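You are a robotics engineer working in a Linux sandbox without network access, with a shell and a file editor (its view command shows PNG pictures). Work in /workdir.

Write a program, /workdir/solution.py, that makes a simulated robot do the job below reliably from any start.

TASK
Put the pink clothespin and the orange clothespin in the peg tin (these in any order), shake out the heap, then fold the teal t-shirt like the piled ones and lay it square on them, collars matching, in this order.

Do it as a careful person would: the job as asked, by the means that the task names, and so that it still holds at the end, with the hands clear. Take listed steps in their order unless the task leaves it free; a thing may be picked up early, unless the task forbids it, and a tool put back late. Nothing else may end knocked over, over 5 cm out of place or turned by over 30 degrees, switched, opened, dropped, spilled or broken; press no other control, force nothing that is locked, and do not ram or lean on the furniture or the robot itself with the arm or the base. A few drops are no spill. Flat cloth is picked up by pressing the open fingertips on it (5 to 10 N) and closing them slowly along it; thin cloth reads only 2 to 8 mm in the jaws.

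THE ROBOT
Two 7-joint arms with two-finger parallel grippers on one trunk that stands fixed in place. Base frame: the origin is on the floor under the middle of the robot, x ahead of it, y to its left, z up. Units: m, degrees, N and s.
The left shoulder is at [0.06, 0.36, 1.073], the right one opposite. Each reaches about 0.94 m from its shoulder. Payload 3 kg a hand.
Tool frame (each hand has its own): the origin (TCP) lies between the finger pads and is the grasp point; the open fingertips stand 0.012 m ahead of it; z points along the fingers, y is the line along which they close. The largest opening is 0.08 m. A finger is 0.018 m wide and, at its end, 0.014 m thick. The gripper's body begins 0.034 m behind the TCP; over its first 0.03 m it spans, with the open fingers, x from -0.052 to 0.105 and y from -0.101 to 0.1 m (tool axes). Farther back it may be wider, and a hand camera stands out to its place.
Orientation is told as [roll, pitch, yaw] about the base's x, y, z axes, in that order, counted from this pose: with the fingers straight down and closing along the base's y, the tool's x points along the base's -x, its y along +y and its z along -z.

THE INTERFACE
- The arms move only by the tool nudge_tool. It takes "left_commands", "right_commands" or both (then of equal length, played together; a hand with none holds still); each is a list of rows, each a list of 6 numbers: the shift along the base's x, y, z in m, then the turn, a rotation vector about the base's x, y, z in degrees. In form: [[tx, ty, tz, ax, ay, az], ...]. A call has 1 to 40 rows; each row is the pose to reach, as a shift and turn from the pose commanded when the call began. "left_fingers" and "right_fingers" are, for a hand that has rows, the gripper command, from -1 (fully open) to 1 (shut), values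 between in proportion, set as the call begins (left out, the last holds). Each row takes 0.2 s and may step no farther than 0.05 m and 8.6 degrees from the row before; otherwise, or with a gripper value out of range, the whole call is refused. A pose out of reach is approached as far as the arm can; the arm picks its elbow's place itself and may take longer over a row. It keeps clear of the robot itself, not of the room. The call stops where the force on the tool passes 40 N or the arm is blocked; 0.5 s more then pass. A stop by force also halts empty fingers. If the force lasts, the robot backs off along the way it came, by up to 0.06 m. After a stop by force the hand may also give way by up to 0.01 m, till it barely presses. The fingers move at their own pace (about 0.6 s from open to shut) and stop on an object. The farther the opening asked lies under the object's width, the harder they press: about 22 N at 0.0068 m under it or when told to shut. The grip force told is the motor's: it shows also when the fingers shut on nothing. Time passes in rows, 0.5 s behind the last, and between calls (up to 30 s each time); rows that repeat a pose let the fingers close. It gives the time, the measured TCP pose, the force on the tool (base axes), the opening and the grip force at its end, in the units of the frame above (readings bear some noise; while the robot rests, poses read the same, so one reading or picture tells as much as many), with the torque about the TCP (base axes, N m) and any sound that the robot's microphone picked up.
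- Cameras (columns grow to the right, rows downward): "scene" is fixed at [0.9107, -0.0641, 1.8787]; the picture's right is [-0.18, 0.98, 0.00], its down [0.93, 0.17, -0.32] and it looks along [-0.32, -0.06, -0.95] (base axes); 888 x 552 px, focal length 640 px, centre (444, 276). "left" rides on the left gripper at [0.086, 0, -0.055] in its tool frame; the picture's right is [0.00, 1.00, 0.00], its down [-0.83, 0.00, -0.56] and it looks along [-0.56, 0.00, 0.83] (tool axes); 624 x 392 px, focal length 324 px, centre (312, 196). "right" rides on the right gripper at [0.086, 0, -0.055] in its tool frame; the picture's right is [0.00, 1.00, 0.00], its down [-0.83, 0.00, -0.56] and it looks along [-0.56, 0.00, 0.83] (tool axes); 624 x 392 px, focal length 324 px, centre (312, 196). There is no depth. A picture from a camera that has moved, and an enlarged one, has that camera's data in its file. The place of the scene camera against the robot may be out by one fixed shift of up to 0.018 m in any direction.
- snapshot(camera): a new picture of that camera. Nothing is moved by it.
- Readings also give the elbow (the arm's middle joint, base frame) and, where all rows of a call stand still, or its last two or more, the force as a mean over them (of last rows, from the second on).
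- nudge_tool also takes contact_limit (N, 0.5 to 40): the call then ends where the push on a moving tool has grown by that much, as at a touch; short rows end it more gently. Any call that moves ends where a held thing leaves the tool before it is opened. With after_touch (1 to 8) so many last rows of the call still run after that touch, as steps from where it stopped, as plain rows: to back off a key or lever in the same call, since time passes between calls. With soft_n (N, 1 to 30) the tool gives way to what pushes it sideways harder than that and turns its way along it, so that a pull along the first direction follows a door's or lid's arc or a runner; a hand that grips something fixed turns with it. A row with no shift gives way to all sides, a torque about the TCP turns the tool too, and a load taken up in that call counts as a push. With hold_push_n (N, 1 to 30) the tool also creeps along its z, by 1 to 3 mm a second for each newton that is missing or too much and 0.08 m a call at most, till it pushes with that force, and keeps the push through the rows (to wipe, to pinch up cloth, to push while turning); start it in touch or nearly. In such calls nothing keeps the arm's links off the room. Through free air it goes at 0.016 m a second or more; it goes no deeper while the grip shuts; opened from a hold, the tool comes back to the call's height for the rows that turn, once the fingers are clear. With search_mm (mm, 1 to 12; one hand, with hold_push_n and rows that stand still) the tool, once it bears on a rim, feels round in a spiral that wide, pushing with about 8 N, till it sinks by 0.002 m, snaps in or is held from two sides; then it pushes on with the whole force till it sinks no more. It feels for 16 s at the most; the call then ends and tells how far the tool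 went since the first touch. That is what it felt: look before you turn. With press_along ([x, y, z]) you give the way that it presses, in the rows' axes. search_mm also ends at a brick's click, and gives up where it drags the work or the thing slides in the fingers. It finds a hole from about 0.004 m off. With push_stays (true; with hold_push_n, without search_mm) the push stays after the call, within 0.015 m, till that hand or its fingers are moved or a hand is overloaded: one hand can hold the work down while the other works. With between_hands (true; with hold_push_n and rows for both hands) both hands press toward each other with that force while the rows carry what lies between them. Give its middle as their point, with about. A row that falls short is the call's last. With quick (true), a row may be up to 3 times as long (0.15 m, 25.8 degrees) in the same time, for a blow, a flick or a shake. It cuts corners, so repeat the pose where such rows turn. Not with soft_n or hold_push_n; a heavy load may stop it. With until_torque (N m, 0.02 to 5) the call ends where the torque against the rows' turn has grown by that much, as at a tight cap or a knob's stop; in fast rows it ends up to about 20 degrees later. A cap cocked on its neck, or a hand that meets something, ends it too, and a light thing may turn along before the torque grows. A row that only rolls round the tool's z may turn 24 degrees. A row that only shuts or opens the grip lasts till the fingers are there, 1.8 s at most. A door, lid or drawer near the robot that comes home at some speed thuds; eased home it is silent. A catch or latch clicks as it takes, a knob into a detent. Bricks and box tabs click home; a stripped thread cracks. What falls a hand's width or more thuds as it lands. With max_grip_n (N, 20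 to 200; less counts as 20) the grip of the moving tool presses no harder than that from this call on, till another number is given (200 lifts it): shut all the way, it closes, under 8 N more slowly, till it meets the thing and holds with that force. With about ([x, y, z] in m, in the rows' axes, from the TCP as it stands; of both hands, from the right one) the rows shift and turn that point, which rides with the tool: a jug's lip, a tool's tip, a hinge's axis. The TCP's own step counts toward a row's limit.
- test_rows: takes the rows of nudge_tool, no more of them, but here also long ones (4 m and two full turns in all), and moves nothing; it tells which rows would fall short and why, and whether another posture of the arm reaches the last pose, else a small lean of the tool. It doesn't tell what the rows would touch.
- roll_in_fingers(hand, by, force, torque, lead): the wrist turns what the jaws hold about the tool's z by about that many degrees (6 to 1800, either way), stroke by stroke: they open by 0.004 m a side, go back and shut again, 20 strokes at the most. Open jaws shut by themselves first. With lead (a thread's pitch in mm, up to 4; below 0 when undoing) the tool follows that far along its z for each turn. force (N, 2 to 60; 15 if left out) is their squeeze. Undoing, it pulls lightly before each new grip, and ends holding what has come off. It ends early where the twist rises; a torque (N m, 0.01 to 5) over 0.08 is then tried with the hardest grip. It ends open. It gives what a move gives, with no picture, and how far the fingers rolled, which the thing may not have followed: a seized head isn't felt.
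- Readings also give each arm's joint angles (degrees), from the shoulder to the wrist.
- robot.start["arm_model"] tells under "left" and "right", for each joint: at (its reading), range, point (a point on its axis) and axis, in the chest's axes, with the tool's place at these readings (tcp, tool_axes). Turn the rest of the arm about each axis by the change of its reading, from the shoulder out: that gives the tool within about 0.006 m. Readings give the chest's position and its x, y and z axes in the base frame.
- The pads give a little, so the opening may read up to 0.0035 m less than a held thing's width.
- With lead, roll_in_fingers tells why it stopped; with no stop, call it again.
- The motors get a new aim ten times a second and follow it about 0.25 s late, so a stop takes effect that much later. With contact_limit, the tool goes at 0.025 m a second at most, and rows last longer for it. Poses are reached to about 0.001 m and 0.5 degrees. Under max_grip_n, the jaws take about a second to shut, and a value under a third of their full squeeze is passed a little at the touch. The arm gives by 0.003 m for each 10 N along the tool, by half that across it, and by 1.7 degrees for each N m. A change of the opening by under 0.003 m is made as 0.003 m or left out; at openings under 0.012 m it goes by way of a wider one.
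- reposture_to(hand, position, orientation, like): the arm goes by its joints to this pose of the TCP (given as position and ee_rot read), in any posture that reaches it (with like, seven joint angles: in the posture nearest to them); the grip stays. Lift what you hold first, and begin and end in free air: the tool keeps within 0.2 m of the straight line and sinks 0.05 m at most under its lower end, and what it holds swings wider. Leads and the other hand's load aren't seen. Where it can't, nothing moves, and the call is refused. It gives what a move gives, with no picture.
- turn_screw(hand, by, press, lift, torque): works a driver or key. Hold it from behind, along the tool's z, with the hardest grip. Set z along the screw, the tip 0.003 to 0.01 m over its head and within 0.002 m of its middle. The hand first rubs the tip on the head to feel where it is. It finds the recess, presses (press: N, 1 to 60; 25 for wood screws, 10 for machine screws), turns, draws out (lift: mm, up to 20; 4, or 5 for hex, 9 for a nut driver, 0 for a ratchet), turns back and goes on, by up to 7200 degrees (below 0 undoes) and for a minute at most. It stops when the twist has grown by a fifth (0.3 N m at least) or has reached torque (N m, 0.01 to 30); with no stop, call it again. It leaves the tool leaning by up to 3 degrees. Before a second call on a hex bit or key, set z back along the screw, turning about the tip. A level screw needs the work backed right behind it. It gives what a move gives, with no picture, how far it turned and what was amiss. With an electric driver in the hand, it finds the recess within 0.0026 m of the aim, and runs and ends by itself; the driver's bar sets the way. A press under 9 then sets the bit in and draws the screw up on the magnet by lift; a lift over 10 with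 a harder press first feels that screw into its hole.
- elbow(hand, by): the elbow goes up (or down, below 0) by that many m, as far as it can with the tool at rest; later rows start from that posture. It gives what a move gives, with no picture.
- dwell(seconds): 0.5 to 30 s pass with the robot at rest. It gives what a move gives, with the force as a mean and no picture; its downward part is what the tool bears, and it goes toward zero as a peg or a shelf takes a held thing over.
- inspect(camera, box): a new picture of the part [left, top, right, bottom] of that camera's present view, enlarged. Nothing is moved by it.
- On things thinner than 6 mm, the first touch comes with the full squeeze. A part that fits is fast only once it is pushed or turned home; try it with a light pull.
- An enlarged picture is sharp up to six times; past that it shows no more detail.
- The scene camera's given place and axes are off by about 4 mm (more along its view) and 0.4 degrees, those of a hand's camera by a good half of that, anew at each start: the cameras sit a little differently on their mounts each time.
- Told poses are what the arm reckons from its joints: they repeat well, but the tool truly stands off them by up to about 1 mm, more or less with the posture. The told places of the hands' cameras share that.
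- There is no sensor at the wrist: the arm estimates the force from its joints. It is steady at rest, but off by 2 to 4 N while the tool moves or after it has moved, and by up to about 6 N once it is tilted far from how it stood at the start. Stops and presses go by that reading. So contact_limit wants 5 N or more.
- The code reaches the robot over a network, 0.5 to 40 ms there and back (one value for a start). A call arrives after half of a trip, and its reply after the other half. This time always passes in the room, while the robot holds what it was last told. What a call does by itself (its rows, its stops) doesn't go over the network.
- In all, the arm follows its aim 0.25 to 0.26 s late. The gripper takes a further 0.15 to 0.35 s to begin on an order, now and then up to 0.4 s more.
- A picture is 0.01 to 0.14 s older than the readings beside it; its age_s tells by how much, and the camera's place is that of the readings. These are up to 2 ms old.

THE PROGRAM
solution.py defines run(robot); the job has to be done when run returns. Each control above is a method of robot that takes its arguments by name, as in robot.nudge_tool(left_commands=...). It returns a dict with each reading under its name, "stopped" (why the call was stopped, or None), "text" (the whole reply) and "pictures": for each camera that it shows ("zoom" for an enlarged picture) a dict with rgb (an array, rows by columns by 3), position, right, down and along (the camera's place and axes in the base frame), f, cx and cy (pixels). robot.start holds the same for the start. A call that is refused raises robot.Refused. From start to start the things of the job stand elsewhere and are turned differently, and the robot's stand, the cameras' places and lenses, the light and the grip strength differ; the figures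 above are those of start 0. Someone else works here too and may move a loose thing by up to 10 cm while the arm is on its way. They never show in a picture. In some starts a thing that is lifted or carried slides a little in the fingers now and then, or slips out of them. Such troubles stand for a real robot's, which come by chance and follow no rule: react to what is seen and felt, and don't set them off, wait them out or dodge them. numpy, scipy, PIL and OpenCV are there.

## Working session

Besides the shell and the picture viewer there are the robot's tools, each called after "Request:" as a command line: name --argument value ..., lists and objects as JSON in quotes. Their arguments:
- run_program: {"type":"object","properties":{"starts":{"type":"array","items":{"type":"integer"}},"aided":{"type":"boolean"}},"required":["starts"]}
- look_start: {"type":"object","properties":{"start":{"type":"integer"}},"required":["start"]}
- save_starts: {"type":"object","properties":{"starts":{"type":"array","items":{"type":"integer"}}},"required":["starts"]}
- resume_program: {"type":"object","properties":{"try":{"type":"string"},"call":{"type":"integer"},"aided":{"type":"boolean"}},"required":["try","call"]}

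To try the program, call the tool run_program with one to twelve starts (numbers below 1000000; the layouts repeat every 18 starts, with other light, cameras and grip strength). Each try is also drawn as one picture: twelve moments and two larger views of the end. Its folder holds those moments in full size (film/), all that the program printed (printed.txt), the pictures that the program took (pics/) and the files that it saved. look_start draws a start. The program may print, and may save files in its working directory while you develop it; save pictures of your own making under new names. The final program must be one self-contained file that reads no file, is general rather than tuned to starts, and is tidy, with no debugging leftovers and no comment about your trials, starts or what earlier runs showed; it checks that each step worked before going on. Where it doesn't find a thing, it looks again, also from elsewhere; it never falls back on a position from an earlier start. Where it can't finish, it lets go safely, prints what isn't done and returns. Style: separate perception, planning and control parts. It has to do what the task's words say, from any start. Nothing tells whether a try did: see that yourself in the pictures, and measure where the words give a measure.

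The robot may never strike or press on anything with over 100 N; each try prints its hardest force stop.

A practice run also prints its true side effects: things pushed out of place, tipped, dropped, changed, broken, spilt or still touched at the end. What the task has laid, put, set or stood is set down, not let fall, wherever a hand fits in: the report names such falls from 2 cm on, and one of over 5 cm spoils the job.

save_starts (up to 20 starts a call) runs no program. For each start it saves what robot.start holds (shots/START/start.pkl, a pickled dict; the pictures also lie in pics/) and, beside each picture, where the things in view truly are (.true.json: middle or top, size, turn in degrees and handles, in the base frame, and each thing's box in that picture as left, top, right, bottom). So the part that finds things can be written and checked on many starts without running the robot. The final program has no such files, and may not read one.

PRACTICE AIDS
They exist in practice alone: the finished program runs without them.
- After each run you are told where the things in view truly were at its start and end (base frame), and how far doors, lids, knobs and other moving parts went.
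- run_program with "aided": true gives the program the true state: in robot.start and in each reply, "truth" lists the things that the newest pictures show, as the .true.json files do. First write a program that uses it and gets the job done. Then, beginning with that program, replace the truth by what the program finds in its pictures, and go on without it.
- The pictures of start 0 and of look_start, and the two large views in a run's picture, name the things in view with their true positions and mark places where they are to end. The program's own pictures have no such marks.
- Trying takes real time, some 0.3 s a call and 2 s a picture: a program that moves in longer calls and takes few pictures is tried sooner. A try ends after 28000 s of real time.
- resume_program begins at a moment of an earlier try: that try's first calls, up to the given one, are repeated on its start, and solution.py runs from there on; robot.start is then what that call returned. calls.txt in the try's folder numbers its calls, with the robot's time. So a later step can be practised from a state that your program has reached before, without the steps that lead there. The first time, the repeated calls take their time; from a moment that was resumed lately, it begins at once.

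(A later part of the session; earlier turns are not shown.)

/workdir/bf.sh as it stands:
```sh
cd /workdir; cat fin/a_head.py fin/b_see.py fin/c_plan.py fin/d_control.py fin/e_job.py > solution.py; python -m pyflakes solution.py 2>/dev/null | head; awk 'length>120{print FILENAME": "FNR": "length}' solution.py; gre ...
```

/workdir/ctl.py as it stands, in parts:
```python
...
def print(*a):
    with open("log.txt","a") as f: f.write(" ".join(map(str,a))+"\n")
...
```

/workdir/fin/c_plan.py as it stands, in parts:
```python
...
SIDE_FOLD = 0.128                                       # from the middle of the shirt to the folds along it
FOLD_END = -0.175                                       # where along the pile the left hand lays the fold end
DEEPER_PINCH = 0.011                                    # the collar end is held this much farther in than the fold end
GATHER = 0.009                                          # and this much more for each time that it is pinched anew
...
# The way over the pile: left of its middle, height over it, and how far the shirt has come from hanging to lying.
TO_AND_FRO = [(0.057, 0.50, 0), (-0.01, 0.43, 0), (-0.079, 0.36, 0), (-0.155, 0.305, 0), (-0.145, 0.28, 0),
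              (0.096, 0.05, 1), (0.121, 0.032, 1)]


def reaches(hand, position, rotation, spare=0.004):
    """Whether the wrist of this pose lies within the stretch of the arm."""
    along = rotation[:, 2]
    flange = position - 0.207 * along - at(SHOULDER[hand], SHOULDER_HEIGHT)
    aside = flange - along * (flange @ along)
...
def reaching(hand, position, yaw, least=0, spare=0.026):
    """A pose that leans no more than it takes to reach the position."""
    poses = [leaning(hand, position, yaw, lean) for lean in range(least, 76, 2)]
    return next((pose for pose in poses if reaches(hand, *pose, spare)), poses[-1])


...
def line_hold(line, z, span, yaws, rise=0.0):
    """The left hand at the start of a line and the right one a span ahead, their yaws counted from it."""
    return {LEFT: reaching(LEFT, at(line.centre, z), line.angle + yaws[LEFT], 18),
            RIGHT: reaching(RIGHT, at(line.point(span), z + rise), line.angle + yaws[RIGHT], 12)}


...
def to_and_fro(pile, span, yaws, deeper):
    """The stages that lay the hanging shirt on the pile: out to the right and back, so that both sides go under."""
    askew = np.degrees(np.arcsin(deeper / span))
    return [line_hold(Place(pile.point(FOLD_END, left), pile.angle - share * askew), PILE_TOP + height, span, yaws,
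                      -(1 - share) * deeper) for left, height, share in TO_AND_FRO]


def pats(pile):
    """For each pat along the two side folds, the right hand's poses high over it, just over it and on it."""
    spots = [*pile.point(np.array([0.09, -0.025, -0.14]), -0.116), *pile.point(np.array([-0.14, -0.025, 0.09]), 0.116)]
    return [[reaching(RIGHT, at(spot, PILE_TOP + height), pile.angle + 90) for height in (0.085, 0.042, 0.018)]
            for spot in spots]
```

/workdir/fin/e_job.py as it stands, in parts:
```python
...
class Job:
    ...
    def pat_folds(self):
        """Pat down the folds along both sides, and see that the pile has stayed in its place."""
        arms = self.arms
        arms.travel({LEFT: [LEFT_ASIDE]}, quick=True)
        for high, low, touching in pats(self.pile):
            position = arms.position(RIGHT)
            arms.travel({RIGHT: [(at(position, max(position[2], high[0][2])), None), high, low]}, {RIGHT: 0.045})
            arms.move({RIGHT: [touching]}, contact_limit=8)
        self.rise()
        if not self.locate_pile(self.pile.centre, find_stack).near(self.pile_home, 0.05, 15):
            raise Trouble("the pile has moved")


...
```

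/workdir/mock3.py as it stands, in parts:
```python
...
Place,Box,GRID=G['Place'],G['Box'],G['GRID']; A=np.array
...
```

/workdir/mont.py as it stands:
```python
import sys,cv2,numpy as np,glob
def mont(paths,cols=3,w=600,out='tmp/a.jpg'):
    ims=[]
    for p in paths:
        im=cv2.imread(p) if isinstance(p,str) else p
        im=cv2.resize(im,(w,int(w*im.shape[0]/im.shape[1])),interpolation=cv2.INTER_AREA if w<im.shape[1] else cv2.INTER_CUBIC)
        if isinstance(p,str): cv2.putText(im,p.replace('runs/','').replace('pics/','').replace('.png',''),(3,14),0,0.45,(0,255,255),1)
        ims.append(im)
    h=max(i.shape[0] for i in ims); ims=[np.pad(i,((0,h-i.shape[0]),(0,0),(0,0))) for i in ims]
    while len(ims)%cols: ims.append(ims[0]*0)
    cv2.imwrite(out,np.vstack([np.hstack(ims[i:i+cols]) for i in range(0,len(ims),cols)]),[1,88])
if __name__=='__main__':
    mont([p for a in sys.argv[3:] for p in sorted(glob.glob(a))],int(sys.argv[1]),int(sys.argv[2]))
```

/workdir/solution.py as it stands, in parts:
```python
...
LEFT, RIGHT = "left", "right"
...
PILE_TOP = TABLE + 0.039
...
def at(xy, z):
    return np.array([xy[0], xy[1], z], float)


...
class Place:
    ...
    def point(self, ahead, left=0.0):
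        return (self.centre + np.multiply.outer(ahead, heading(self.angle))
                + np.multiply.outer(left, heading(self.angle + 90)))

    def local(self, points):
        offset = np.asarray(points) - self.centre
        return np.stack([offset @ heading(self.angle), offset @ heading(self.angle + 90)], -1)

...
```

View /workdir/tmp/a.jpg

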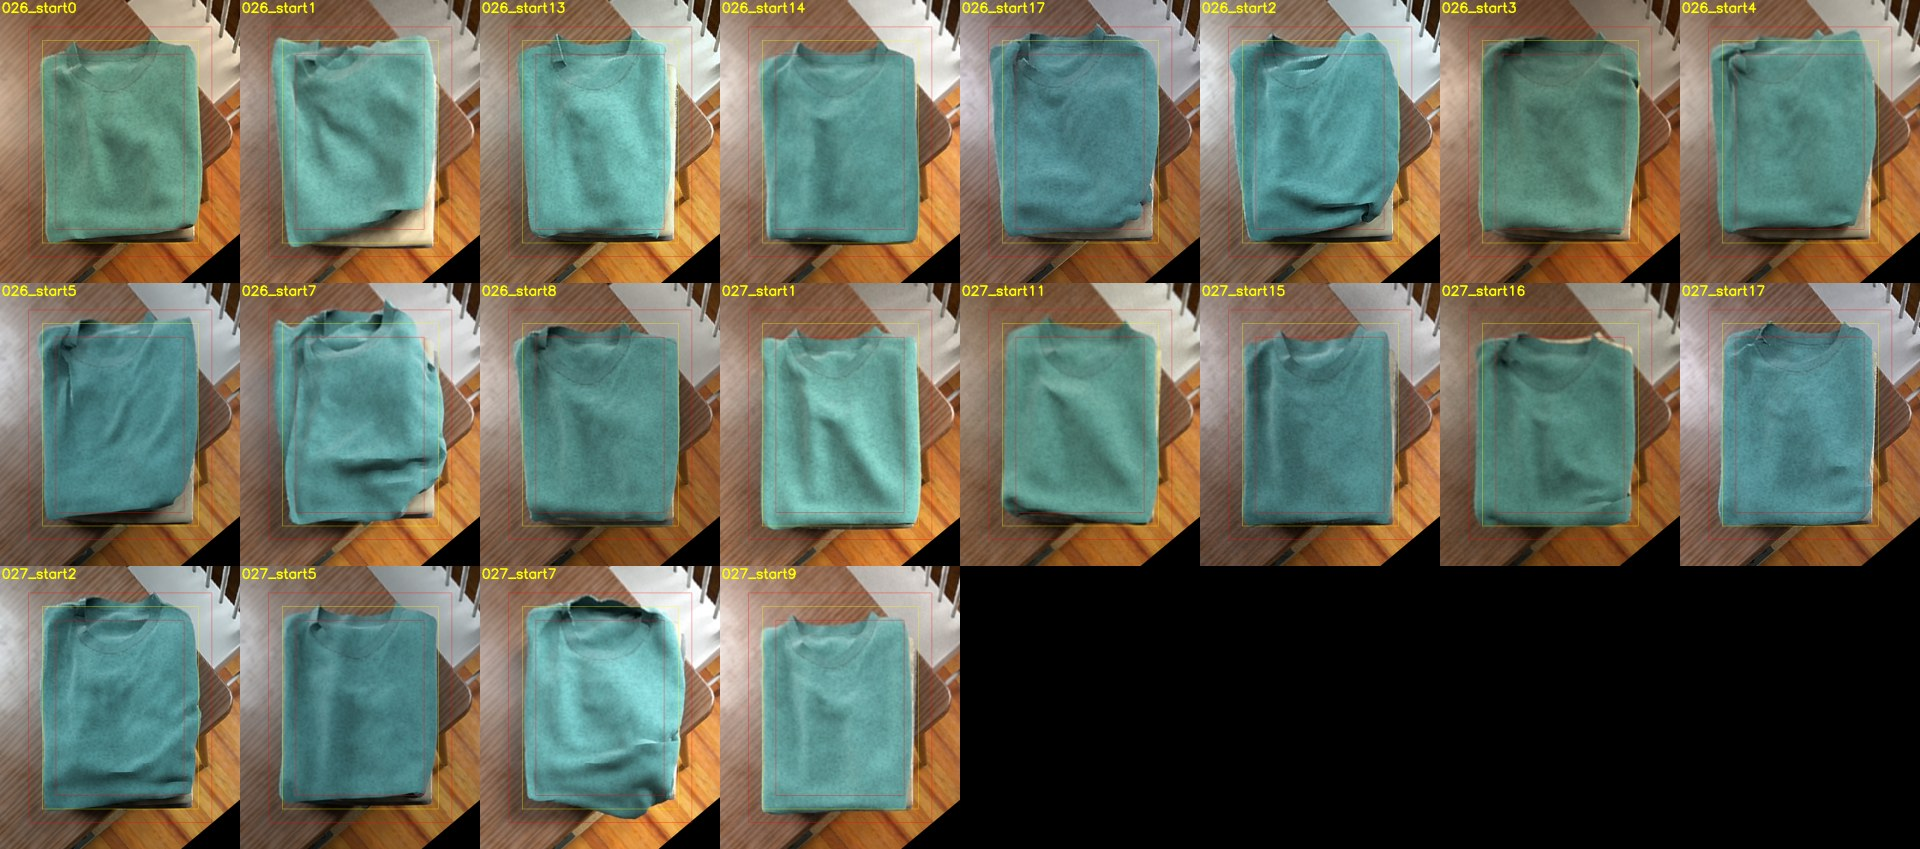

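```bash
cd /workdir && python - <<'E'
import re
p='fin/c_plan.py'; s=open(p).read()
def rep(a,b):
    global s
    assert s.count(a)==1,a
    s=s.replace(a,b)
rep("""FOLD_END = -0.175                                       # where along the pile the left hand lays the fold end
""","""FOLD_END = -0.176                                       # where along the pile the left hand lays the fold end
FOLD_ASIDE = 0.004                                      # the left hand keeps this far to the right of the way
""")
rep("[(0.057, 0.50, 0), (-0.01, 0.43, 0), (-0.079, 0.36, 0), (-0.155, 0.305, 0)","[(0.053, 0.50, 0), (-0.014, 0.43, 0), (-0.083, 0.36, 0), (-0.155, 0.305, 0)")
rep("""(0.096, 0.05, 1), (0.121, 0.032, 1)]
""","""(0.096, 0.05, 1), (0.121, 0.032, 1)]

# Where the folded shirt is patted, ahead and left of its middle: over the sleeves underneath, then round its folds.
PATS = [(0.045, 0.015), (-0.06, 0.06), (-0.015, -0.025), (-0.075, -0.06),
        (0.09, -0.116), (-0.025, -0.116), (-0.14, -0.116), (-0.14, -0.06), (-0.14, 0.03),
        (-0.14, 0.116), (-0.025, 0.116), (0.09, 0.116)]
""")
rep("""    askew = np.degrees(np.arcsin(deeper / span))
    return [line_hold(Place(pile.point(FOLD_END, left), pile.angle - share * askew), PILE_TOP + height, span, yaws,
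                      -(1 - share) * deeper) for left, height, share in TO_AND_FRO]
""","""    stages = []
    for left, height, share in TO_AND_FRO:
        askew = np.degrees(np.arcsin((FOLD_ASIDE - share * deeper) / span))
        line = Place(pile.point(FOLD_END, left - FOLD_ASIDE), pile.angle + askew)
        stages.append(line_hold(line, PILE_TOP + height, span, yaws, -(1 - share) * deeper))
    return stages
""")
rep('''    """For each pat along the two side folds, the right hand's poses high over it, just over it and on it."""
    spots = [*pile.point(np.array([0.09, -0.025, -0.14]), -0.116), *pile.point(np.array([-0.14, -0.025, 0.09]), 0.116)]
    return [[reaching(RIGHT, at(spot, PILE_TOP + height), pile.angle + 90) for height in (0.085, 0.042, 0.018)]
            for spot in spots]
''','''    """For each pat, the right hand's poses high over the shirt, just over it and on it."""
    return [[reaching(RIGHT, at(pile.point(*spot), PILE_TOP + height), pile.angle + 90)
             for height in (0.085, 0.042, 0.018)] for spot in PATS]
''')
open(p,'w').write(s)
p='fin/e_job.py'; s=open(p).read()
rep('"""Pat down the folds along both sides, and see that the pile has stayed in its place."""','"""Pat the shirt flat, and see that the pile has stayed in its place."""')
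open(p,'w').write(s)
E
sh bf.sh; python - <<'E'
G={}; exec(open('/workdir/solution.py').read(),G); O={}; exec(open('/workdir/runs/030_start69/solution.py').read(),O)
import numpy as np
for c,a in (((0.663,-0.433),-39),((0.662,-0.421),-36),((0.668,-0.445),-47),((0.65,-0.46),-50),((0.645,-0.42),-43)):
    for M in (O,G):
        P=M['Place'](np.array(c),a); st=M['to_and_fro'](P,0.254,{'left':0,'right':180},0.011)
        print(c,a,[(tuple((1000*P.local(s['left'][0][:2])).round().astype(int).tolist()),int(1000*P.local(s['right'][0][:2])[1].round(3)),int(round(np.degrees(np.arccos(-s['left'][1][2,2])))),int(M['reaches']('left',*s['left']))) for s in st])
E
for n in 0 5; do python mock3.py $n 2>&1 | tail -4; done
```

```text
(0.663, -0.433) -39 [((-175, 57), 57, 42, 1), ((-175, -10), -10, 36, 1), ((-175, -79), -79, 36, 1), ((-175, -155), -155, 44, 1), ((-175, -145), -145, 40, 1), ((-175, 96), 85, 18, 1), ((-175, 121), 110, 18, 1)]
(0.663, -0.433) -39 [((-176, 49), 53, 42, 1), ((-176, -18), -14, 38, 1), ((-176, -87), -83, 38, 1), ((-176, -159), -155, 44, 1), ((-176, -149), -145, 40, 1), ((-176, 92), 85, 18, 1), ((-176, 117), 110, 18, 1)]
(0.662, -0.421) -36 [((-175, 57), 57, 38, 1), ((-175, -10), -10, 34, 1), ((-175, -79), -79, 36, 1), ((-175, -155), -155, 44, 1), ((-175, -145), -145, 40, 1), ((-175, 96), 85, 18, 1), ((-175, 121), 110, 18, 1)]
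(0.662, -0.421) -36 [((-176, 49), 53, 38, 1), ((-176, -18), -14, 36, 1), ((-176, -87), -83, 36, 1), ((-176, -159), -155, 44, 1), ((-176, -149), -145, 40, 1), ((-176, 92), 85, 18, 1), ((-176, 117), 110, 18, 1)]
(0.668, -0.445) -47 [((-175, 57), 57, 46, 1), ((-175, -10), -10, 38, 1), ((-175, -79), -79, 34, 1), ((-175, -155), -155, 36, 1), ((-175, -145), -145, 34, 1), ((-175, 96), 85, 18, 1), ((-175, 121), 110, 18, 1)]
(0.668, -0.445) -47 [((-176, 49), 53, 46, 1), ((-176, -18), -14, 38, 1), ((-176, -87), -83, 36, 1), ((-176, -159), -155, 38, 1), ((-176, -149), -145, 34, 1), ((-176, 92), 85, 18, 1), ((-176, 117), 110, 18, 1)]
(0.65, -0.46) -50 [((-175, 57), 57, 48, 1), ((-175, -10), -10, 38, 1), ((-175, -79), -79, 34, 1), ((-175, -155), -155, 36, 1), ((-175, -145), -145, 32, 1), ((-175, 96), 85, 18, 1), ((-175, 121), 110, 20, 1)]
(0.65, -0.46) -50 [((-176, 49), 53, 46, 1), ((-176, -18), -14, 38, 1), ((-176, -87), -83, 34, 1), ((-176, -159), -155, 36, 1), ((-176, -149), -145, 32, 1), ((-176, 92), 85, 18, 1), ((-176, 117), 110, 20, 1)]
(0.645, -0.42) -43 [((-175, 57), 57, 36, 1), ((-175, -10), -10, 30, 1), ((-175, -79), -79, 28, 1), ((-175, -155), -155, 30, 1), ((-175, -145), -145, 28, 1), ((-175, 96), 85, 18, 1), ((-175, 121), 110, 18, 1)]
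(0.645, -0.42) -43 [((-176, 49), 53, 36, 1), ((-176, -18), -14, 30, 1), ((-176, -87), -83, 28, 1), ((-176, -159), -155, 30, 1), ((-176, -149), -145, 28, 1), ((-176, 92), 85, 18, 1), ((-176, 117), 110, 18, 1)]
   clearance lay_doubled:1088 fold_shirt:1158 (np.float64(0.187), np.int64(2), np.int64(1))
call 116 let_go:967 take_fold_end:1111 right short 0.000 dq 33 [ 0.445 -0.308  0.911] [-14. -14.  26. 165.  18.  16. -91.]
   clearance lay_on_pile:1143 fold_shirt:1160 (np.float64(0.186), np.int64(2), np.int64(1))
time 257.8999999999998 {'put_pins_in_tin': 0, 'slide_pile': 59, 'take_lobe': 82, 'take_tail': 101, 'lay_diagonal': 110, 'take_shoulder': 121, 'shake_out': 129, 'take_waist': 141, 'lay_doubled': 163, 'take_fold_end': 174, 'take_collar_end': 187, 'lay_on_pile': 197}
   clearance lay_doubled:1088 fold_shirt:1158 (np.float64(0.187), np.int64(2), np.int64(1))
call 116 let_go:967 take_fold_end:1111 right short 0.000 dq 33 [ 0.445 -0.308  0.911] [-14. -14.  26. 165.  18.  16. -91.]
   clearance lay_on_pile:1143 fold_shirt:1160 (np.float64(0.186), np.int64(2), np.int64(1))
time 250.89999999999984 {'put_pins_in_tin': 0, 'slide_pile': 56, 'take_lobe': 79, 'take_tail': 94, 'lay_diagonal': 103, 'take_shoulder': 114, 'shake_out': 122, 'take_waist': 134, 'lay_doubled': 156, 'take_fold_end': 167, 'take_collar_end': 180, 'lay_on_pile': 190}
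```

Request:
run_program --starts '[72,74,75,76,79,81,83,84,85,86,87,88]' --aided false

```text
start 72: the program ran to its end; ended at 371 s after 211 calls; force stops 0; side effects: none; picture: runs/031_start72/film.png
truly, at the start (base frame, m): pink clothespin middle [0.677, -0.593, 0.758], turned -98.0 degrees; peg tin inside top [0.658, 0.321, 0.754], turned -101.0 degrees; orange clothespin middle [0.78, -0.57, 0.758], turned -90.0 degrees; teal t-shirt middle [0.724, 0.005, 0.791], its own corners (two of the hem, then the upper outer ends) [[0.629, -0.008, 0.759], [0.732, 0.027, 0.751], [0.638, -0.102, 0.758], [0.649, 0.069, 0.751]], the middle of its top edge [0.83, -0.029, 0.754], 12% lying open; peg tin middle [0.658, 0.321, 0.767], turned -101.0 degrees
truly, at the end (base frame, m): pink clothespin middle [0.66, 0.343, 0.762], turned -104.0 degrees; peg tin inside top [0.658, 0.321, 0.754], turned -101.0 degrees; orange clothespin middle [0.657, 0.3, 0.762], turned -102.0 degrees; teal t-shirt middle [0.728, -0.412, 0.799], its own corners (two of the hem, then the upper outer ends) [[0.865, -0.353, 0.797], [0.863, -0.419, 0.791], [0.771, -0.357, 0.79], [0.759, -0.456, 0.799]], the middle of its top edge [0.91, -0.393, 0.791], 29% lying open; peg tin middle [0.658, 0.321, 0.767], turned -101.0 degrees

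start 74: the program ran to its end; ended at 341 s after 209 calls; force stops 0; side effects: none; picture: runs/031_start74/film.png
truly, at the start (base frame, m): pink clothespin middle [0.65, -0.58, 0.758], turned -80.0 degrees; peg tin inside top [0.659, 0.321, 0.754], turned -98.0 degrees; orange clothespin middle [0.763, -0.578, 0.758], turned -90.0 degrees; teal t-shirt middle [0.736, -0.025, 0.791], its own corners (two of the hem, then the upper outer ends) [[0.831, -0.012, 0.759], [0.728, -0.047, 0.751], [0.822, 0.082, 0.758], [0.811, -0.089, 0.751]], the middle of its top edge [0.63, 0.009, 0.754], 12% lying open
truly, at the end (base frame, m): pink clothespin middle [0.658, 0.345, 0.762], turned -101.0 degrees; peg tin inside top [0.659, 0.321, 0.754], turned -98.0 degrees; orange clothespin middle [0.657, 0.303, 0.762], turned -99.0 degrees; teal t-shirt middle [0.743, -0.395, 0.799], its own corners (two of the hem, then the upper outer ends) [[0.891, -0.343, 0.791], [0.877, -0.413, 0.79], [0.807, -0.353, 0.791], [0.77, -0.424, 0.798]], the middle of its top edge [0.92, -0.375, 0.791], 29% lying open; peg tin middle [0.659, 0.321, 0.767], turned -98.0 degrees

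start 75: the program ran to its end; ended at 208 s after 135 calls; force stops 0; side effects: none; picture: runs/031_start75/film.png
truly, at the start (base frame, m): pink clothespin middle [0.632, -0.586, 0.758], turned -86.0 degrees; peg tin inside top [0.659, 0.318, 0.754], turned -68.0 degrees; orange clothespin middle [0.747, -0.575, 0.758], turned -91.0 degrees; teal t-shirt middle [0.724, 0.005, 0.791], its own corners (two of the hem, then the upper outer ends) [[0.629, -0.008, 0.759], [0.732, 0.027, 0.751], [0.638, -0.102, 0.758], [0.649, 0.069, 0.751]], the middle of its top edge [0.83, -0.029, 0.754], 12% lying open; folded beige t-shirt middle [0.765, -0.399, 0.779], turned -87.0 degrees; folded grey t-shirt middle [0.77, -0.405, 0.759], turned -90.0 degrees
truly, at the end (base frame, m): pink clothespin middle [0.661, 0.295, 0.762], turned -68.0 degrees; peg tin inside top [0.659, 0.318, 0.754], turned -68.0 degrees; orange clothespin middle [0.648, 0.332, 0.762], turned -67.0 degrees; teal t-shirt middle [0.665, -0.006, 0.785], its own corners (two of the hem, then the upper outer ends) [[0.669, -0.001, 0.751], [0.697, -0.061, 0.771], [0.731, 0.067, 0.774], [0.754, -0.087, 0.76]], the middle of its top edge [0.572, -0.087, 0.803], 14% lying open; folded beige t-shirt middle [0.771, -0.398, 0.779], turned -85.0 degrees; folded grey t-shirt middle [0.776, -0.394, 0.759], turned -86.0 degrees
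Trying again: the shirt's lowest corner was not found
Trying again: the shirt's lowest corner was not found
Not done: folding the shirt onto the pile (the shirt lies on the table)

start 76: the program ran to its end; ended at 371 s after 223 calls; force stops 0; side effects: none; picture: runs/031_start76/film.png
truly, at the start (base frame, m): pink clothespin middle [0.643, -0.592, 0.758], turned -82.0 degrees; peg tin inside top [0.682, 0.314, 0.754], turned -106.0 degrees; orange clothespin middle [0.74, -0.591, 0.758], turned -93.0 degrees; teal t-shirt middle [0.736, -0.025, 0.791], its own corners (two of the hem, then the upper outer ends) [[0.831, -0.012, 0.759], [0.728, -0.047, 0.751], [0.822, 0.082, 0.758], [0.811, -0.089, 0.751]], the middle of its top edge [0.63, 0.009, 0.754], 12% lying open; peg tin middle [0.682, 0.314, 0.767], turned -106.0 degrees
truly, at the end (base frame, m): pink clothespin middle [0.681, 0.333, 0.762], turned -104.0 degrees; peg tin inside top [0.682, 0.314, 0.754], turned -106.0 degrees; orange clothespin middle [0.671, 0.289, 0.762], turned -102.0 degrees; teal t-shirt middle [0.722, -0.373, 0.799], its own corners (two of the hem, then the upper outer ends) [[0.881, -0.294, 0.797], [0.843, -0.376, 0.791], [0.768, -0.34, 0.79], [0.74, -0.43, 0.8]], the middle of its top edge [0.902, -0.329, 0.792], 29% lying open; peg tin middle [0.682, 0.314, 0.767], turned -106.0 degrees

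start 79: the program ran to its end; ended at 341 s after 202 calls; force stops 0; side effects: none; picture: runs/031_start79/film.png
truly, at the start (base frame, m): pink clothespin middle [0.642, -0.59, 0.758], turned -80.0 degrees; peg tin inside top [0.639, 0.294, 0.754], turned -74.0 degrees; orange clothespin middle [0.75, -0.579, 0.758], turned -81.0 degrees; teal t-shirt middle [0.724, 0.005, 0.791], its own corners (two of the hem, then the upper outer ends) [[0.629, -0.008, 0.759], [0.732, 0.027, 0.751], [0.638, -0.102, 0.758], [0.649, 0.069, 0.751]], the middle of its top edge [0.83, -0.029, 0.754], 12% lying open; peg tin middle [0.639, 0.294, 0.767], turned -74.0 degrees; folded beige t-shirt middle [0.762, -0.393, 0.779], turned -88.0 degrees; folded grey t-shirt middle [0.769, -0.4, 0.759], turned -91.0 degrees
truly, at the end (base frame, m): pink clothespin middle [0.641, 0.274, 0.762], turned -75.0 degrees; peg tin inside top [0.639, 0.294, 0.754], turned -74.0 degrees; orange clothespin middle [0.633, 0.314, 0.762], turned -75.0 degrees; teal t-shirt middle [0.745, -0.412, 0.799], its own corners (two of the hem, then the upper outer ends) [[0.873, -0.381, 0.792], [0.887, -0.431, 0.79], [0.775, -0.355, 0.791], [0.769, -0.418, 0.803]], the middle of its top edge [0.926, -0.393, 0.791], 29% lying open; peg tin middle [0.639, 0.294, 0.767], turned -74.0 degrees
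Not done: laying the shirt square on the pile (its edges lie up to 2.1 cm off those of the pile)

start 81: the program ran to its end; ended at 185 s after 121 calls; force stops 0; side effects: none; picture: runs/031_start81/film.png
truly, at the start (base frame, m): pink clothespin middle [0.673, -0.58, 0.758], turned -90.0 degrees; peg tin inside top [0.645, 0.303, 0.754], turned -101.0 degrees; orange clothespin middle [0.775, -0.579, 0.758], turned -86.0 degrees; teal t-shirt middle [0.724, 0.005, 0.791], its own corners (two of the hem, then the upper outer ends) [[0.629, -0.008, 0.759], [0.732, 0.027, 0.751], [0.638, -0.102, 0.758], [0.649, 0.069, 0.751]], the middle of its top edge [0.83, -0.029, 0.754], 12% lying open; peg tin middle [0.645, 0.303, 0.767], turned -101.0 degrees; folded beige t-shirt middle [0.753, -0.388, 0.779], turned -87.0 degrees; folded grey t-shirt middle [0.758, -0.393, 0.759], turned -90.0 degrees
truly, at the end (base frame, m): pink clothespin middle [0.643, 0.329, 0.762], turned -102.0 degrees; peg tin inside top [0.645, 0.303, 0.754], turned -101.0 degrees; orange clothespin middle [0.642, 0.284, 0.762], turned -104.0 degrees; teal t-shirt middle [0.67, -0.01, 0.788], its own corners (two of the hem, then the upper outer ends) [[0.645, -0.052, 0.751], [0.705, 0.014, 0.769], [0.726, 0.095, 0.771], [0.764, -0.036, 0.759]], the middle of its top edge [0.77, -0.091, 0.765], 12% lying open; folded grey t-shirt middle [0.749, -0.382, 0.759], turned -86.0 degrees; folded beige t-shirt middle [0.767, -0.387, 0.779], turned -86.0 degrees
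Trying again: the shirt's lowest corner was not found
Trying again: the cloth lies out of reach
Not done: folding the shirt onto the pile (the shirt lies on the table)

start 83: the program ran to its end; ended at 399 s after 235 calls; force stops 0; side effects: none; picture: runs/031_start83/film.png
truly, at the start (base frame, m): pink clothespin middle [0.682, -0.598, 0.758], turned -90.0 degrees; peg tin inside top [0.684, 0.337, 0.754], turned -84.0 degrees; orange clothespin middle [0.774, -0.59, 0.758], turned -86.0 degrees; teal t-shirt middle [0.736, -0.025, 0.791], its own corners (two of the hem, then the upper outer ends) [[0.831, -0.012, 0.759], [0.728, -0.047, 0.751], [0.822, 0.082, 0.758], [0.811, -0.089, 0.751]], the middle of its top edge [0.63, 0.009, 0.754], 12% lying open; peg tin middle [0.684, 0.337, 0.767], turned -84.0 degrees; folded beige t-shirt middle [0.765, -0.399, 0.779], turned -87.0 degrees; folded grey t-shirt middle [0.77, -0.405, 0.759], turned -90.0 degrees
truly, at the end (base frame, m): pink clothespin middle [0.681, 0.319, 0.762], turned -86.0 degrees; peg tin inside top [0.684, 0.337, 0.754], turned -84.0 degrees; orange clothespin middle [0.676, 0.36, 0.762], turned -86.0 degrees; teal t-shirt middle [0.742, -0.409, 0.8], its own corners (two of the hem, then the upper outer ends) [[0.881, -0.349, 0.794], [0.85, -0.393, 0.793], [0.799, -0.371, 0.79], [0.775, -0.46, 0.804]], the middle of its top edge [0.921, -0.387, 0.791], 28% lying open
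Trying again: the pink pin was missed

start 84: the program ran to its end; ended at 388 s after 227 calls; force stops 0; side effects: none; picture: runs/031_start84/film.png
truly, at the start (base frame, m): pink clothespin middle [0.645, -0.584, 0.758], turned -81.0 degrees; peg tin inside top [0.665, 0.298, 0.754], turned -97.0 degrees; orange clothespin middle [0.777, -0.573, 0.758], turned -89.0 degrees; teal t-shirt middle [0.724, 0.005, 0.791], its own corners (two of the hem, then the upper outer ends) [[0.629, -0.008, 0.759], [0.732, 0.027, 0.751], [0.638, -0.102, 0.758], [0.649, 0.069, 0.751]], the middle of its top edge [0.83, -0.029, 0.754], 12% lying open; peg tin middle [0.665, 0.298, 0.767], turned -97.0 degrees
truly, at the end (base frame, m): pink clothespin middle [0.664, 0.318, 0.762], turned -96.0 degrees; peg tin inside top [0.665, 0.298, 0.754], turned -97.0 degrees; orange clothespin middle [0.663, 0.274, 0.762], turned -94.0 degrees; teal t-shirt middle [0.734, -0.409, 0.799], its own corners (two of the hem, then the upper outer ends) [[0.858, -0.356, 0.799], [0.835, -0.413, 0.791], [0.779, -0.365, 0.79], [0.777, -0.459, 0.803]], the middle of its top edge [0.923, -0.384, 0.791], 29% lying open; peg tin middle [0.665, 0.298, 0.767], turned -97.0 degrees
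Trying again: a move was stopped (stopped in row 4 (right hand): the held thing left the tool; the commanded pose is now the measured one)
Not done: laying the shirt square on the pile (its edges lie up to 2.0 cm off those of the pile)

start 85: the program ran to its end; ended at 378 s after 223 calls; force stops 0; side effects: none; picture: runs/031_start85/film.png
truly, at the start (base frame, m): pink clothespin middle [0.658, -0.577, 0.758], turned -90.0 degrees; peg tin inside top [0.657, 0.295, 0.754], turned -120.0 degrees; orange clothespin middle [0.763, -0.59, 0.758], turned -82.0 degrees; teal t-shirt middle [0.736, -0.025, 0.791], its own corners (two of the hem, then the upper outer ends) [[0.831, -0.012, 0.759], [0.728, -0.047, 0.751], [0.822, 0.082, 0.758], [0.811, -0.089, 0.751]], the middle of its top edge [0.63, 0.009, 0.754], 12% lying open; folded beige t-shirt middle [0.765, -0.399, 0.779], turned -87.0 degrees; folded grey t-shirt middle [0.77, -0.405, 0.759], turned -90.0 degrees
truly, at the end (base frame, m): pink clothespin middle [0.664, 0.314, 0.762], turned -122.0 degrees; peg tin inside top [0.657, 0.295, 0.754], turned -120.0 degrees; orange clothespin middle [0.646, 0.278, 0.762], turned -118.0 degrees; teal t-shirt middle [0.724, -0.414, 0.799], its own corners (two of the hem, then the upper outer ends) [[0.876, -0.338, 0.796], [0.863, -0.415, 0.793], [0.768, -0.367, 0.79], [0.745, -0.47, 0.798]], the middle of its top edge [0.898, -0.383, 0.792], 28% lying open; peg tin middle [0.657, 0.295, 0.767], turned -120.0 degrees
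Not done: laying the shirt square on the pile (its edges lie up to 3.3 cm off those of the pile)

start 86: the program ran to its end; ended at 336 s after 184 calls; force stops 0; side effects: peg b on the floor; picture: runs/031_start86/film.png
truly, at the start (base frame, m): pink clothespin middle [0.648, -0.595, 0.758], turned -94.0 degrees; peg tin inside top [0.673, 0.291, 0.754], turned -62.0 degrees; orange clothespin middle [0.76, -0.597, 0.758], turned -90.0 degrees; teal t-shirt middle [0.736, -0.025, 0.791], its own corners (two of the hem, then the upper outer ends) [[0.831, -0.012, 0.759], [0.728, -0.047, 0.751], [0.822, 0.082, 0.758], [0.811, -0.089, 0.751]], the middle of its top edge [0.63, 0.009, 0.754], 12% lying open; folded beige t-shirt middle [0.765, -0.399, 0.779], turned -87.0 degrees; folded grey t-shirt middle [0.77, -0.405, 0.759], turned -90.0 degrees; peg tin middle [0.673, 0.291, 0.767], turned -62.0 degrees
truly, at the end (base frame, m): pink clothespin middle [0.679, 0.271, 0.762], turned -63.0 degrees; peg tin inside top [0.673, 0.291, 0.754], turned -62.0 degrees; teal t-shirt middle [0.75, -0.401, 0.8], its own corners (two of the hem, then the upper outer ends) [[0.868, -0.366, 0.795], [0.904, -0.436, 0.797], [0.783, -0.363, 0.79], [0.797, -0.443, 0.798]], the middle of its top edge [0.932, -0.387, 0.791], 29% lying open; peg tin middle [0.673, 0.291, 0.767], turned -62.0 degrees

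start 87: the program ran to its end; ended at 347 s after 204 calls; force stops 0; side effects: none; picture: runs/031_start87/film.png
truly, at the start (base frame, m): pink clothespin middle [0.673, -0.593, 0.758], turned -97.0 degrees; peg tin inside top [0.655, 0.338, 0.754], turned -92.0 degrees; orange clothespin middle [0.778, -0.58, 0.758], turned -100.0 degrees; teal t-shirt middle [0.736, -0.025, 0.791], its own corners (two of the hem, then the upper outer ends) [[0.831, -0.012, 0.759], [0.728, -0.047, 0.751], [0.822, 0.082, 0.758], [0.811, -0.089, 0.751]], the middle of its top edge [0.63, 0.009, 0.754], 12% lying open; folded beige t-shirt middle [0.765, -0.399, 0.779], turned -87.0 degrees; folded grey t-shirt middle [0.77, -0.405, 0.759], turned -90.0 degrees; peg tin middle [0.655, 0.338, 0.767], turned -92.0 degrees
truly, at the end (base frame, m): pink clothespin middle [0.65, 0.321, 0.762], turned -92.0 degrees; peg tin inside top [0.655, 0.338, 0.754], turned -92.0 degrees; orange clothespin middle [0.653, 0.361, 0.762], turned -89.0 degrees; teal t-shirt middle [0.731, -0.41, 0.799], its own corners (two of the hem, then the upper outer ends) [[0.895, -0.312, 0.796], [0.865, -0.391, 0.791], [0.784, -0.358, 0.79], [0.738, -0.448, 0.798]], the middle of its top edge [0.906, -0.377, 0.795], 28% lying open; peg tin middle [0.655, 0.338, 0.767], turned -92.0 degrees

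start 88: the program ran to its end; ended at 381 s after 218 calls; force stops 0; side effects: none; picture: runs/031_start88/film.png
truly, at the start (base frame, m): pink clothespin middle [0.629, -0.589, 0.758], turned -99.0 degrees; peg tin inside top [0.654, 0.303, 0.754], turned -72.0 degrees; orange clothespin middle [0.761, -0.576, 0.758], turned -96.0 degrees; teal t-shirt middle [0.736, -0.025, 0.791], its own corners (two of the hem, then the upper outer ends) [[0.831, -0.012, 0.759], [0.728, -0.047, 0.751], [0.822, 0.082, 0.758], [0.811, -0.089, 0.751]], the middle of its top edge [0.63, 0.009, 0.754], 12% lying open; folded beige t-shirt middle [0.765, -0.399, 0.779], turned -87.0 degrees; folded grey t-shirt middle [0.77, -0.405, 0.759], turned -90.0 degrees
truly, at the end (base frame, m): pink clothespin middle [0.656, 0.283, 0.762], turned -73.0 degrees; peg tin inside top [0.654, 0.303, 0.754], turned -72.0 degrees; orange clothespin middle [0.646, 0.317, 0.762], turned -74.0 degrees; teal t-shirt middle [0.724, -0.419, 0.8], its own corners (two of the hem, then the upper outer ends) [[0.868, -0.353, 0.798], [0.846, -0.401, 0.795], [0.786, -0.409, 0.79], [0.755, -0.471, 0.801]], the middle of its top edge [0.907, -0.394, 0.791], 28% lying open; peg tin middle [0.654, 0.303, 0.767], turned -72.0 degrees
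```

```bash
cd /workdir; mkdir -p old/fin031 && cp fin/*.py old/fin031/; python ev.py '031_*'; for s in 75 81 86; do echo == $s; ls runs/031_start$s/pics | grep png | tr '\n' ' '; echo; done
```

```text
031_start72  err [13, 11] far [138, -144] mid [138, -151] near [147, -152] Lend [-189, 153] M [-182, 153] Rend [-179, 155] | turned [660, -420] -37 home off [-14, -13]
031_start74  err [20, 9] far [146, -149] mid [147, -145] near [152, -134] Lend [-187, 149] M [-187, 145] Rend [-190, 143] | turned [668, -417] -36 home off [0, 4]
runs/031_start75 no fold
031_start76  err [10, 7] far [146, -140] mid [142, -148] near [143, -147] Lend [-187, 166] M [-177, 166] Rend [-176, 158] | turned [647, -417] -41 home off [-14, -1]
031_start79  err [12, 21] far [132, -147] mid [133, -153] near [131, -164] Lend [-188, 154] M [-185, 155] Rend [-177, 161] | turned [660, -426] -37 home off [2, -17]
runs/031_start81 no fold
031_start83  err [12, 6] far [134, -138] mid [137, -148] near [143, -146] Lend [-186, 160] M [-184, 153] Rend [-184, 156] | turned [666, -434] -40 home off [3, -6]
031_start84  err [15, 20] far [128, -135] mid [134, -145] near [144, -163] Lend [-187, 161] M [-186, 159] Rend [-188, 161] | turned [661, -419] -36 home off [-8, -9]
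031_start85  err [33, 6] far [130, -146] mid [134, -148] near [138, -144] Lend [-182, 154] M [-166, 149] Rend [-152, 153] | turned [663, -435] -40 home off [-21, -11]
031_start86  err [8, 3] far [143, -140] mid [141, -141] near [145, -139] Lend [-185, 158] M [-182, 159] Rend [-179, 162] | turned [663, -415] -36 home off [4, 1]
031_start87  err [20, 9] far [132, -149] mid [132, -150] near [139, -150] Lend [-187, 155] M [-187, 148] Rend [-185, 145] | turned [667, -437] -39 home off [-10, -4]
031_start88  err [13, 0] far [130, -135] mid [133, -137] near [136, -134] Lend [-183, 162] M [-182, 160] Rend [-183, 168] | turned [661, -435] -39 home off [-17, -14]
== 75
000_left.png 000_right.png 000_scene.png 001_scene.png 003_left.png 004_right.png 006_right.png 008_left.png 011_right.png 013_right.png 028_left.png 031_left.png 038_left.png 045_left.png 047_right.png 050_right.png 065_left.png 067_left.png 075_left.png 082_left.png 084_right.png 093_right.png 102_right.png 104_left.png 105_right.png 117_right.png 119_right.png 130_left.png 131_right.png 144_right.png 146_right.png 163_right.png 
== 81
000_left.png 000_right.png 000_scene.png 001_scene.png 003_left.png 004_right.png 006_right.png 009_left.png 011_right.png 013_right.png 029_left.png 031_left.png 038_left.png 046_left.png 048_right.png 050_right.png 066_left.png 068_left.png 075_left.png 083_left.png 085_right.png 094_right.png 103_right.png 105_left.png 106_right.png 118_right.png 120_right.png 131_left.png 132_right.png 148_right.png 
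== 86
000_left.png 000_right.png 000_scene.png 001_scene.png 003_left.png 004_right.png 006_right.png 008_left.png 011_right.png 013_right.png 028_left.png 030_right.png 033_right.png 035_right.png 038_left.png 045_left.png 052_left.png 054_right.png 063_right.png 066_left.png 067_right.png 080_right.png 097_left.png 110_scene.png 114_left.png 115_right.png 154_left.png 166_right.png 181_right.png 189_right.png 220_right.png 
```

View /workdir/tmp/a2.jpg

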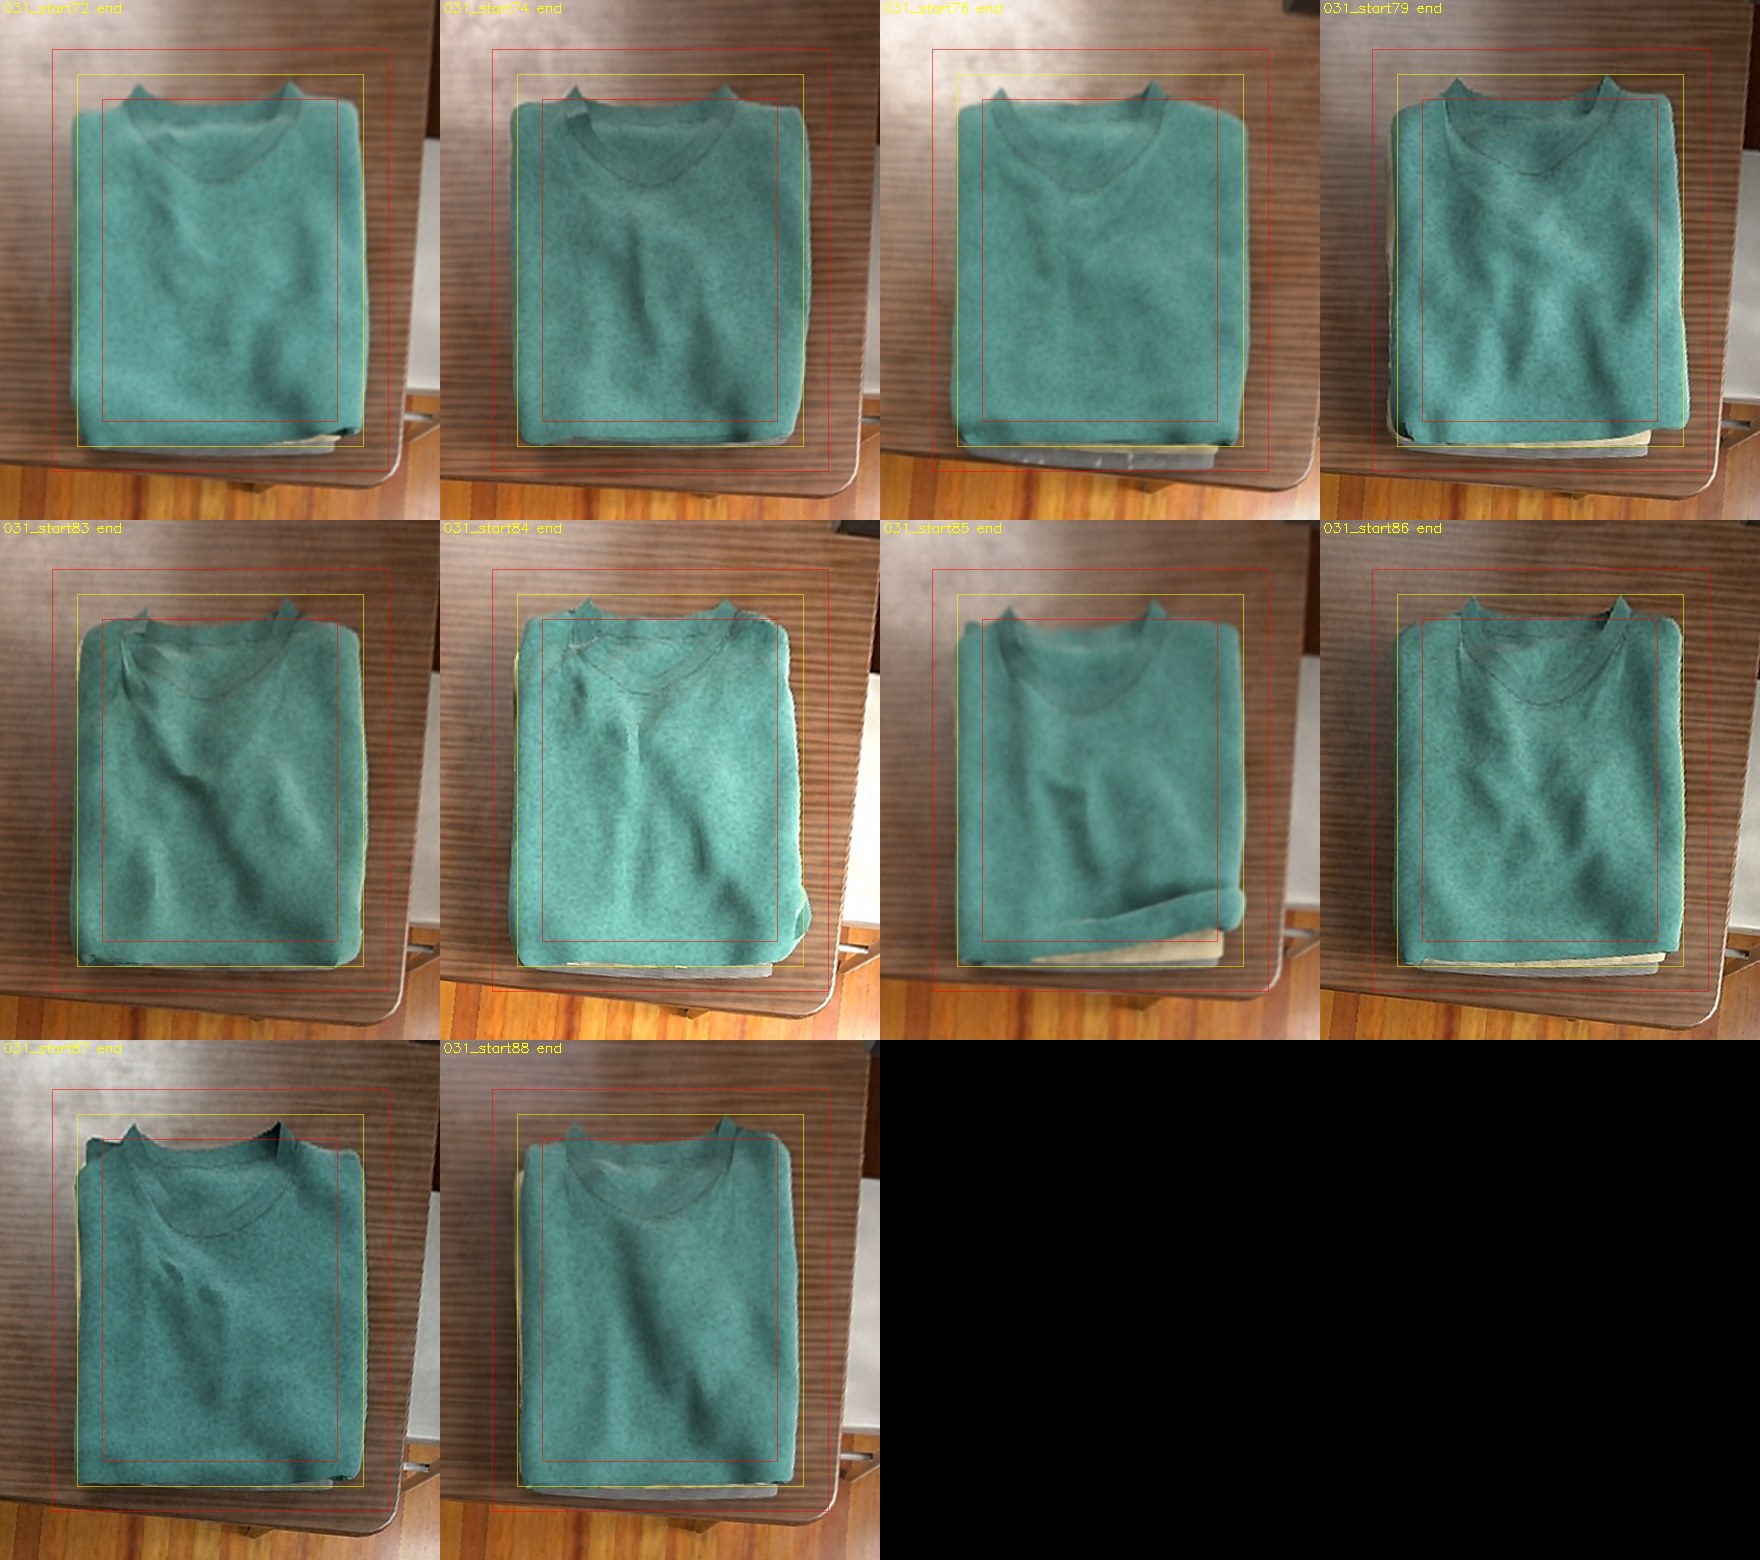

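```bash
cd /workdir && python - <<'E'
from mont import mont
a='runs/031_start75/pics/';b='runs/031_start81/pics/'
mont([a+f+'.png' for f in ('104_left','117_right','119_right','130_left','144_right','146_right')]+[b+f+'.png' for f in ('105_left','118_right','120_right','131_left')]+['runs/031_start86/pics/066_left.png','runs/031_start86/pics/080_right.png'],3,600)
import os; os.replace('tmp/a.jpg','tmp/b.jpg')
c='runs/031_start86/pics/'
mont([c+f+'.png' for f in ('000_scene','008_left','011_right','013_right','028_left','030_right','033_right','035_right','038_left')],3,600)
E
sed -n '/^def find_tail/,/^def /p;/^def find_tip/,/^def /p;/^def pins_in/,/^def /p;/^def find_pin/,/^def /p;/^def shirt_mask/,/^def /p' fin/b_see.py; sed -n 95,135p runs/031_start75/calls.txt | tr '\n' ';'
```

```text
def find_pin(picture, colour, height):
    """The pin of this colour, if it lies outside the tin on a top of this height."""
    view = View(picture, height + 0.01)
    open_table = view.table.copy()
    for mask in blobs(view.yellow(), 0.003, 0.014, 0.01):
        open_table &= ~grown(hull(mask), 0.008)
    glow = view.glow(colour)
    best, best_contrast = None, 0.15
    for level in (0.12, 0.2, 0.35, 0.6):
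        for mask in blobs(open_table & (glow > level), 0.0005, bridge=0.004, trim=0.002):
            axis = np.linalg.eigh(np.cov(GRID[mask].T))[1][:, 1]
            pin = box_around(mask, nearest_turn(bearing(axis), 0, 180))
            if not (0.064 < pin.length < 0.095 and 0.013 < pin.width < 0.03 and wholly_seen(mask, view)):
                continue
            ring = grown(mask, 0.01) & ~grown(mask, 0.004)
            contrast = np.percentile(glow[mask], 70) - np.percentile(glow[ring], 95) - 0.1 * level
            lit = mask & (view.light > np.median(view.light[mask]))
            shown = "pink" if np.median(view.blue[lit]) > 0.12 else "orange"
            if contrast > best_contrast and shown == colour and np.median(view.red[lit]) > -0.15:
                best, best_contrast = pin, contrast
    return best


def find_tin(picture):
def pins_in(picture, tin):
    """The pins that show on the tin's floor: their middles by colour."""
    view = View(picture, TABLE + 0.015)
    inside = view.seen & np.all(abs(tin.local(GRID)) < [tin.length / 2 - 0.004, tin.width / 2 - 0.004], -1)
    rest, pins = inside & (view.glow("pink") > 0.03), {}
    for colour, hue in (("pink", view.blue > 0.17), ("orange", view.blue < 0.1)):
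        for mask in blobs(rest & hue, 0.0002, bridge=0.006)[:1]:
            if box_around(mask).length > 0.035:
                pins[colour] = GRID[mask].mean(0)
                rest &= ~grown(mask, 0.006)
    return pins


def find_pile(picture):
def shirt_mask(picture, height=TABLE + 0.003):
    """Where the teal cloth shows, and what the picture sees at all."""
    view = View(picture, height)
    pieces = blobs(view.cloth(), 0.002, bridge=0.002, trim=0.002)
    return np.any(pieces, 0) if pieces else np.zeros_like(view.seen), view.seen


def outline_points(mask):
def find_tip(mask, reach):
    """The point of the outline that sticks out farthest by a measure, and the way into the cloth from it."""
    points = outline_points(mask)
    measure = reach(points)
    tip = points[np.argmax(measure)]
    tip = points[(np.linalg.norm(points - tip, axis=1) < 0.02) & (measure > measure.max() - 0.004)].mean(0)
    near = GRID[mask & (np.linalg.norm(GRID - tip, axis=-1) < 0.035)]
    return Place(tip, bearing(near.mean(0) - tip))


def find_tail(picture):
def find_tail(picture):
    """The end of the shirt that trails on the table to the right."""
    mask = shirt_mask(picture, TABLE + 0.008)[0] & ON_TABLE
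    return find_tip(mask, lambda points: -points[:, 1]) if mask.any() else None


def fit_outline(mask, seen, model, angles, near=None):
95 135.2 s nudge_tool;96 135.2 s snapshot;97 136.2 s nudge_tool;98 136.2 s snapshot;99 137.6 s nudge_tool;100 138.3 s nudge_tool;101 140.5 s reposture_to;102 147.6 s nudge_tool;103 149.3 s nudge_tool;104 150.5 s nudge_tool;105 152.7 s reposture_to;106 153.9 s nudge_tool;107 153.9 s snapshot;108 154.0 s snapshot;109 155.5 s nudge_tool;110 157.2 s nudge_tool;111 159.2 s nudge_tool;112 161.1 s nudge_tool;113 165.0 s nudge_tool;114 166.3 s nudge_tool;115 170.8 s nudge_tool;116 173.2 s nudge_tool;117 175.7 s nudge_tool;118 175.7 s snapshot;119 176.7 s nudge_tool;120 176.7 s snapshot;121 177.7 s nudge_tool;122 178.4 s nudge_tool;123 180.6 s reposture_to;124 187.7 s nudge_tool;125 189.4 s nudge_tool;126 190.6 s nudge_tool;127 192.8 s reposture_to;128 193.5 s nudge_tool;129 198.0 s nudge_tool;130 199.3 s nudge_tool;131 201.0 s nudge_tool;132 204.6 s nudge_tool;133 206.1 s nudge_tool;134 207.8 s nudge_tool;135 207.8 s snapshot;
```

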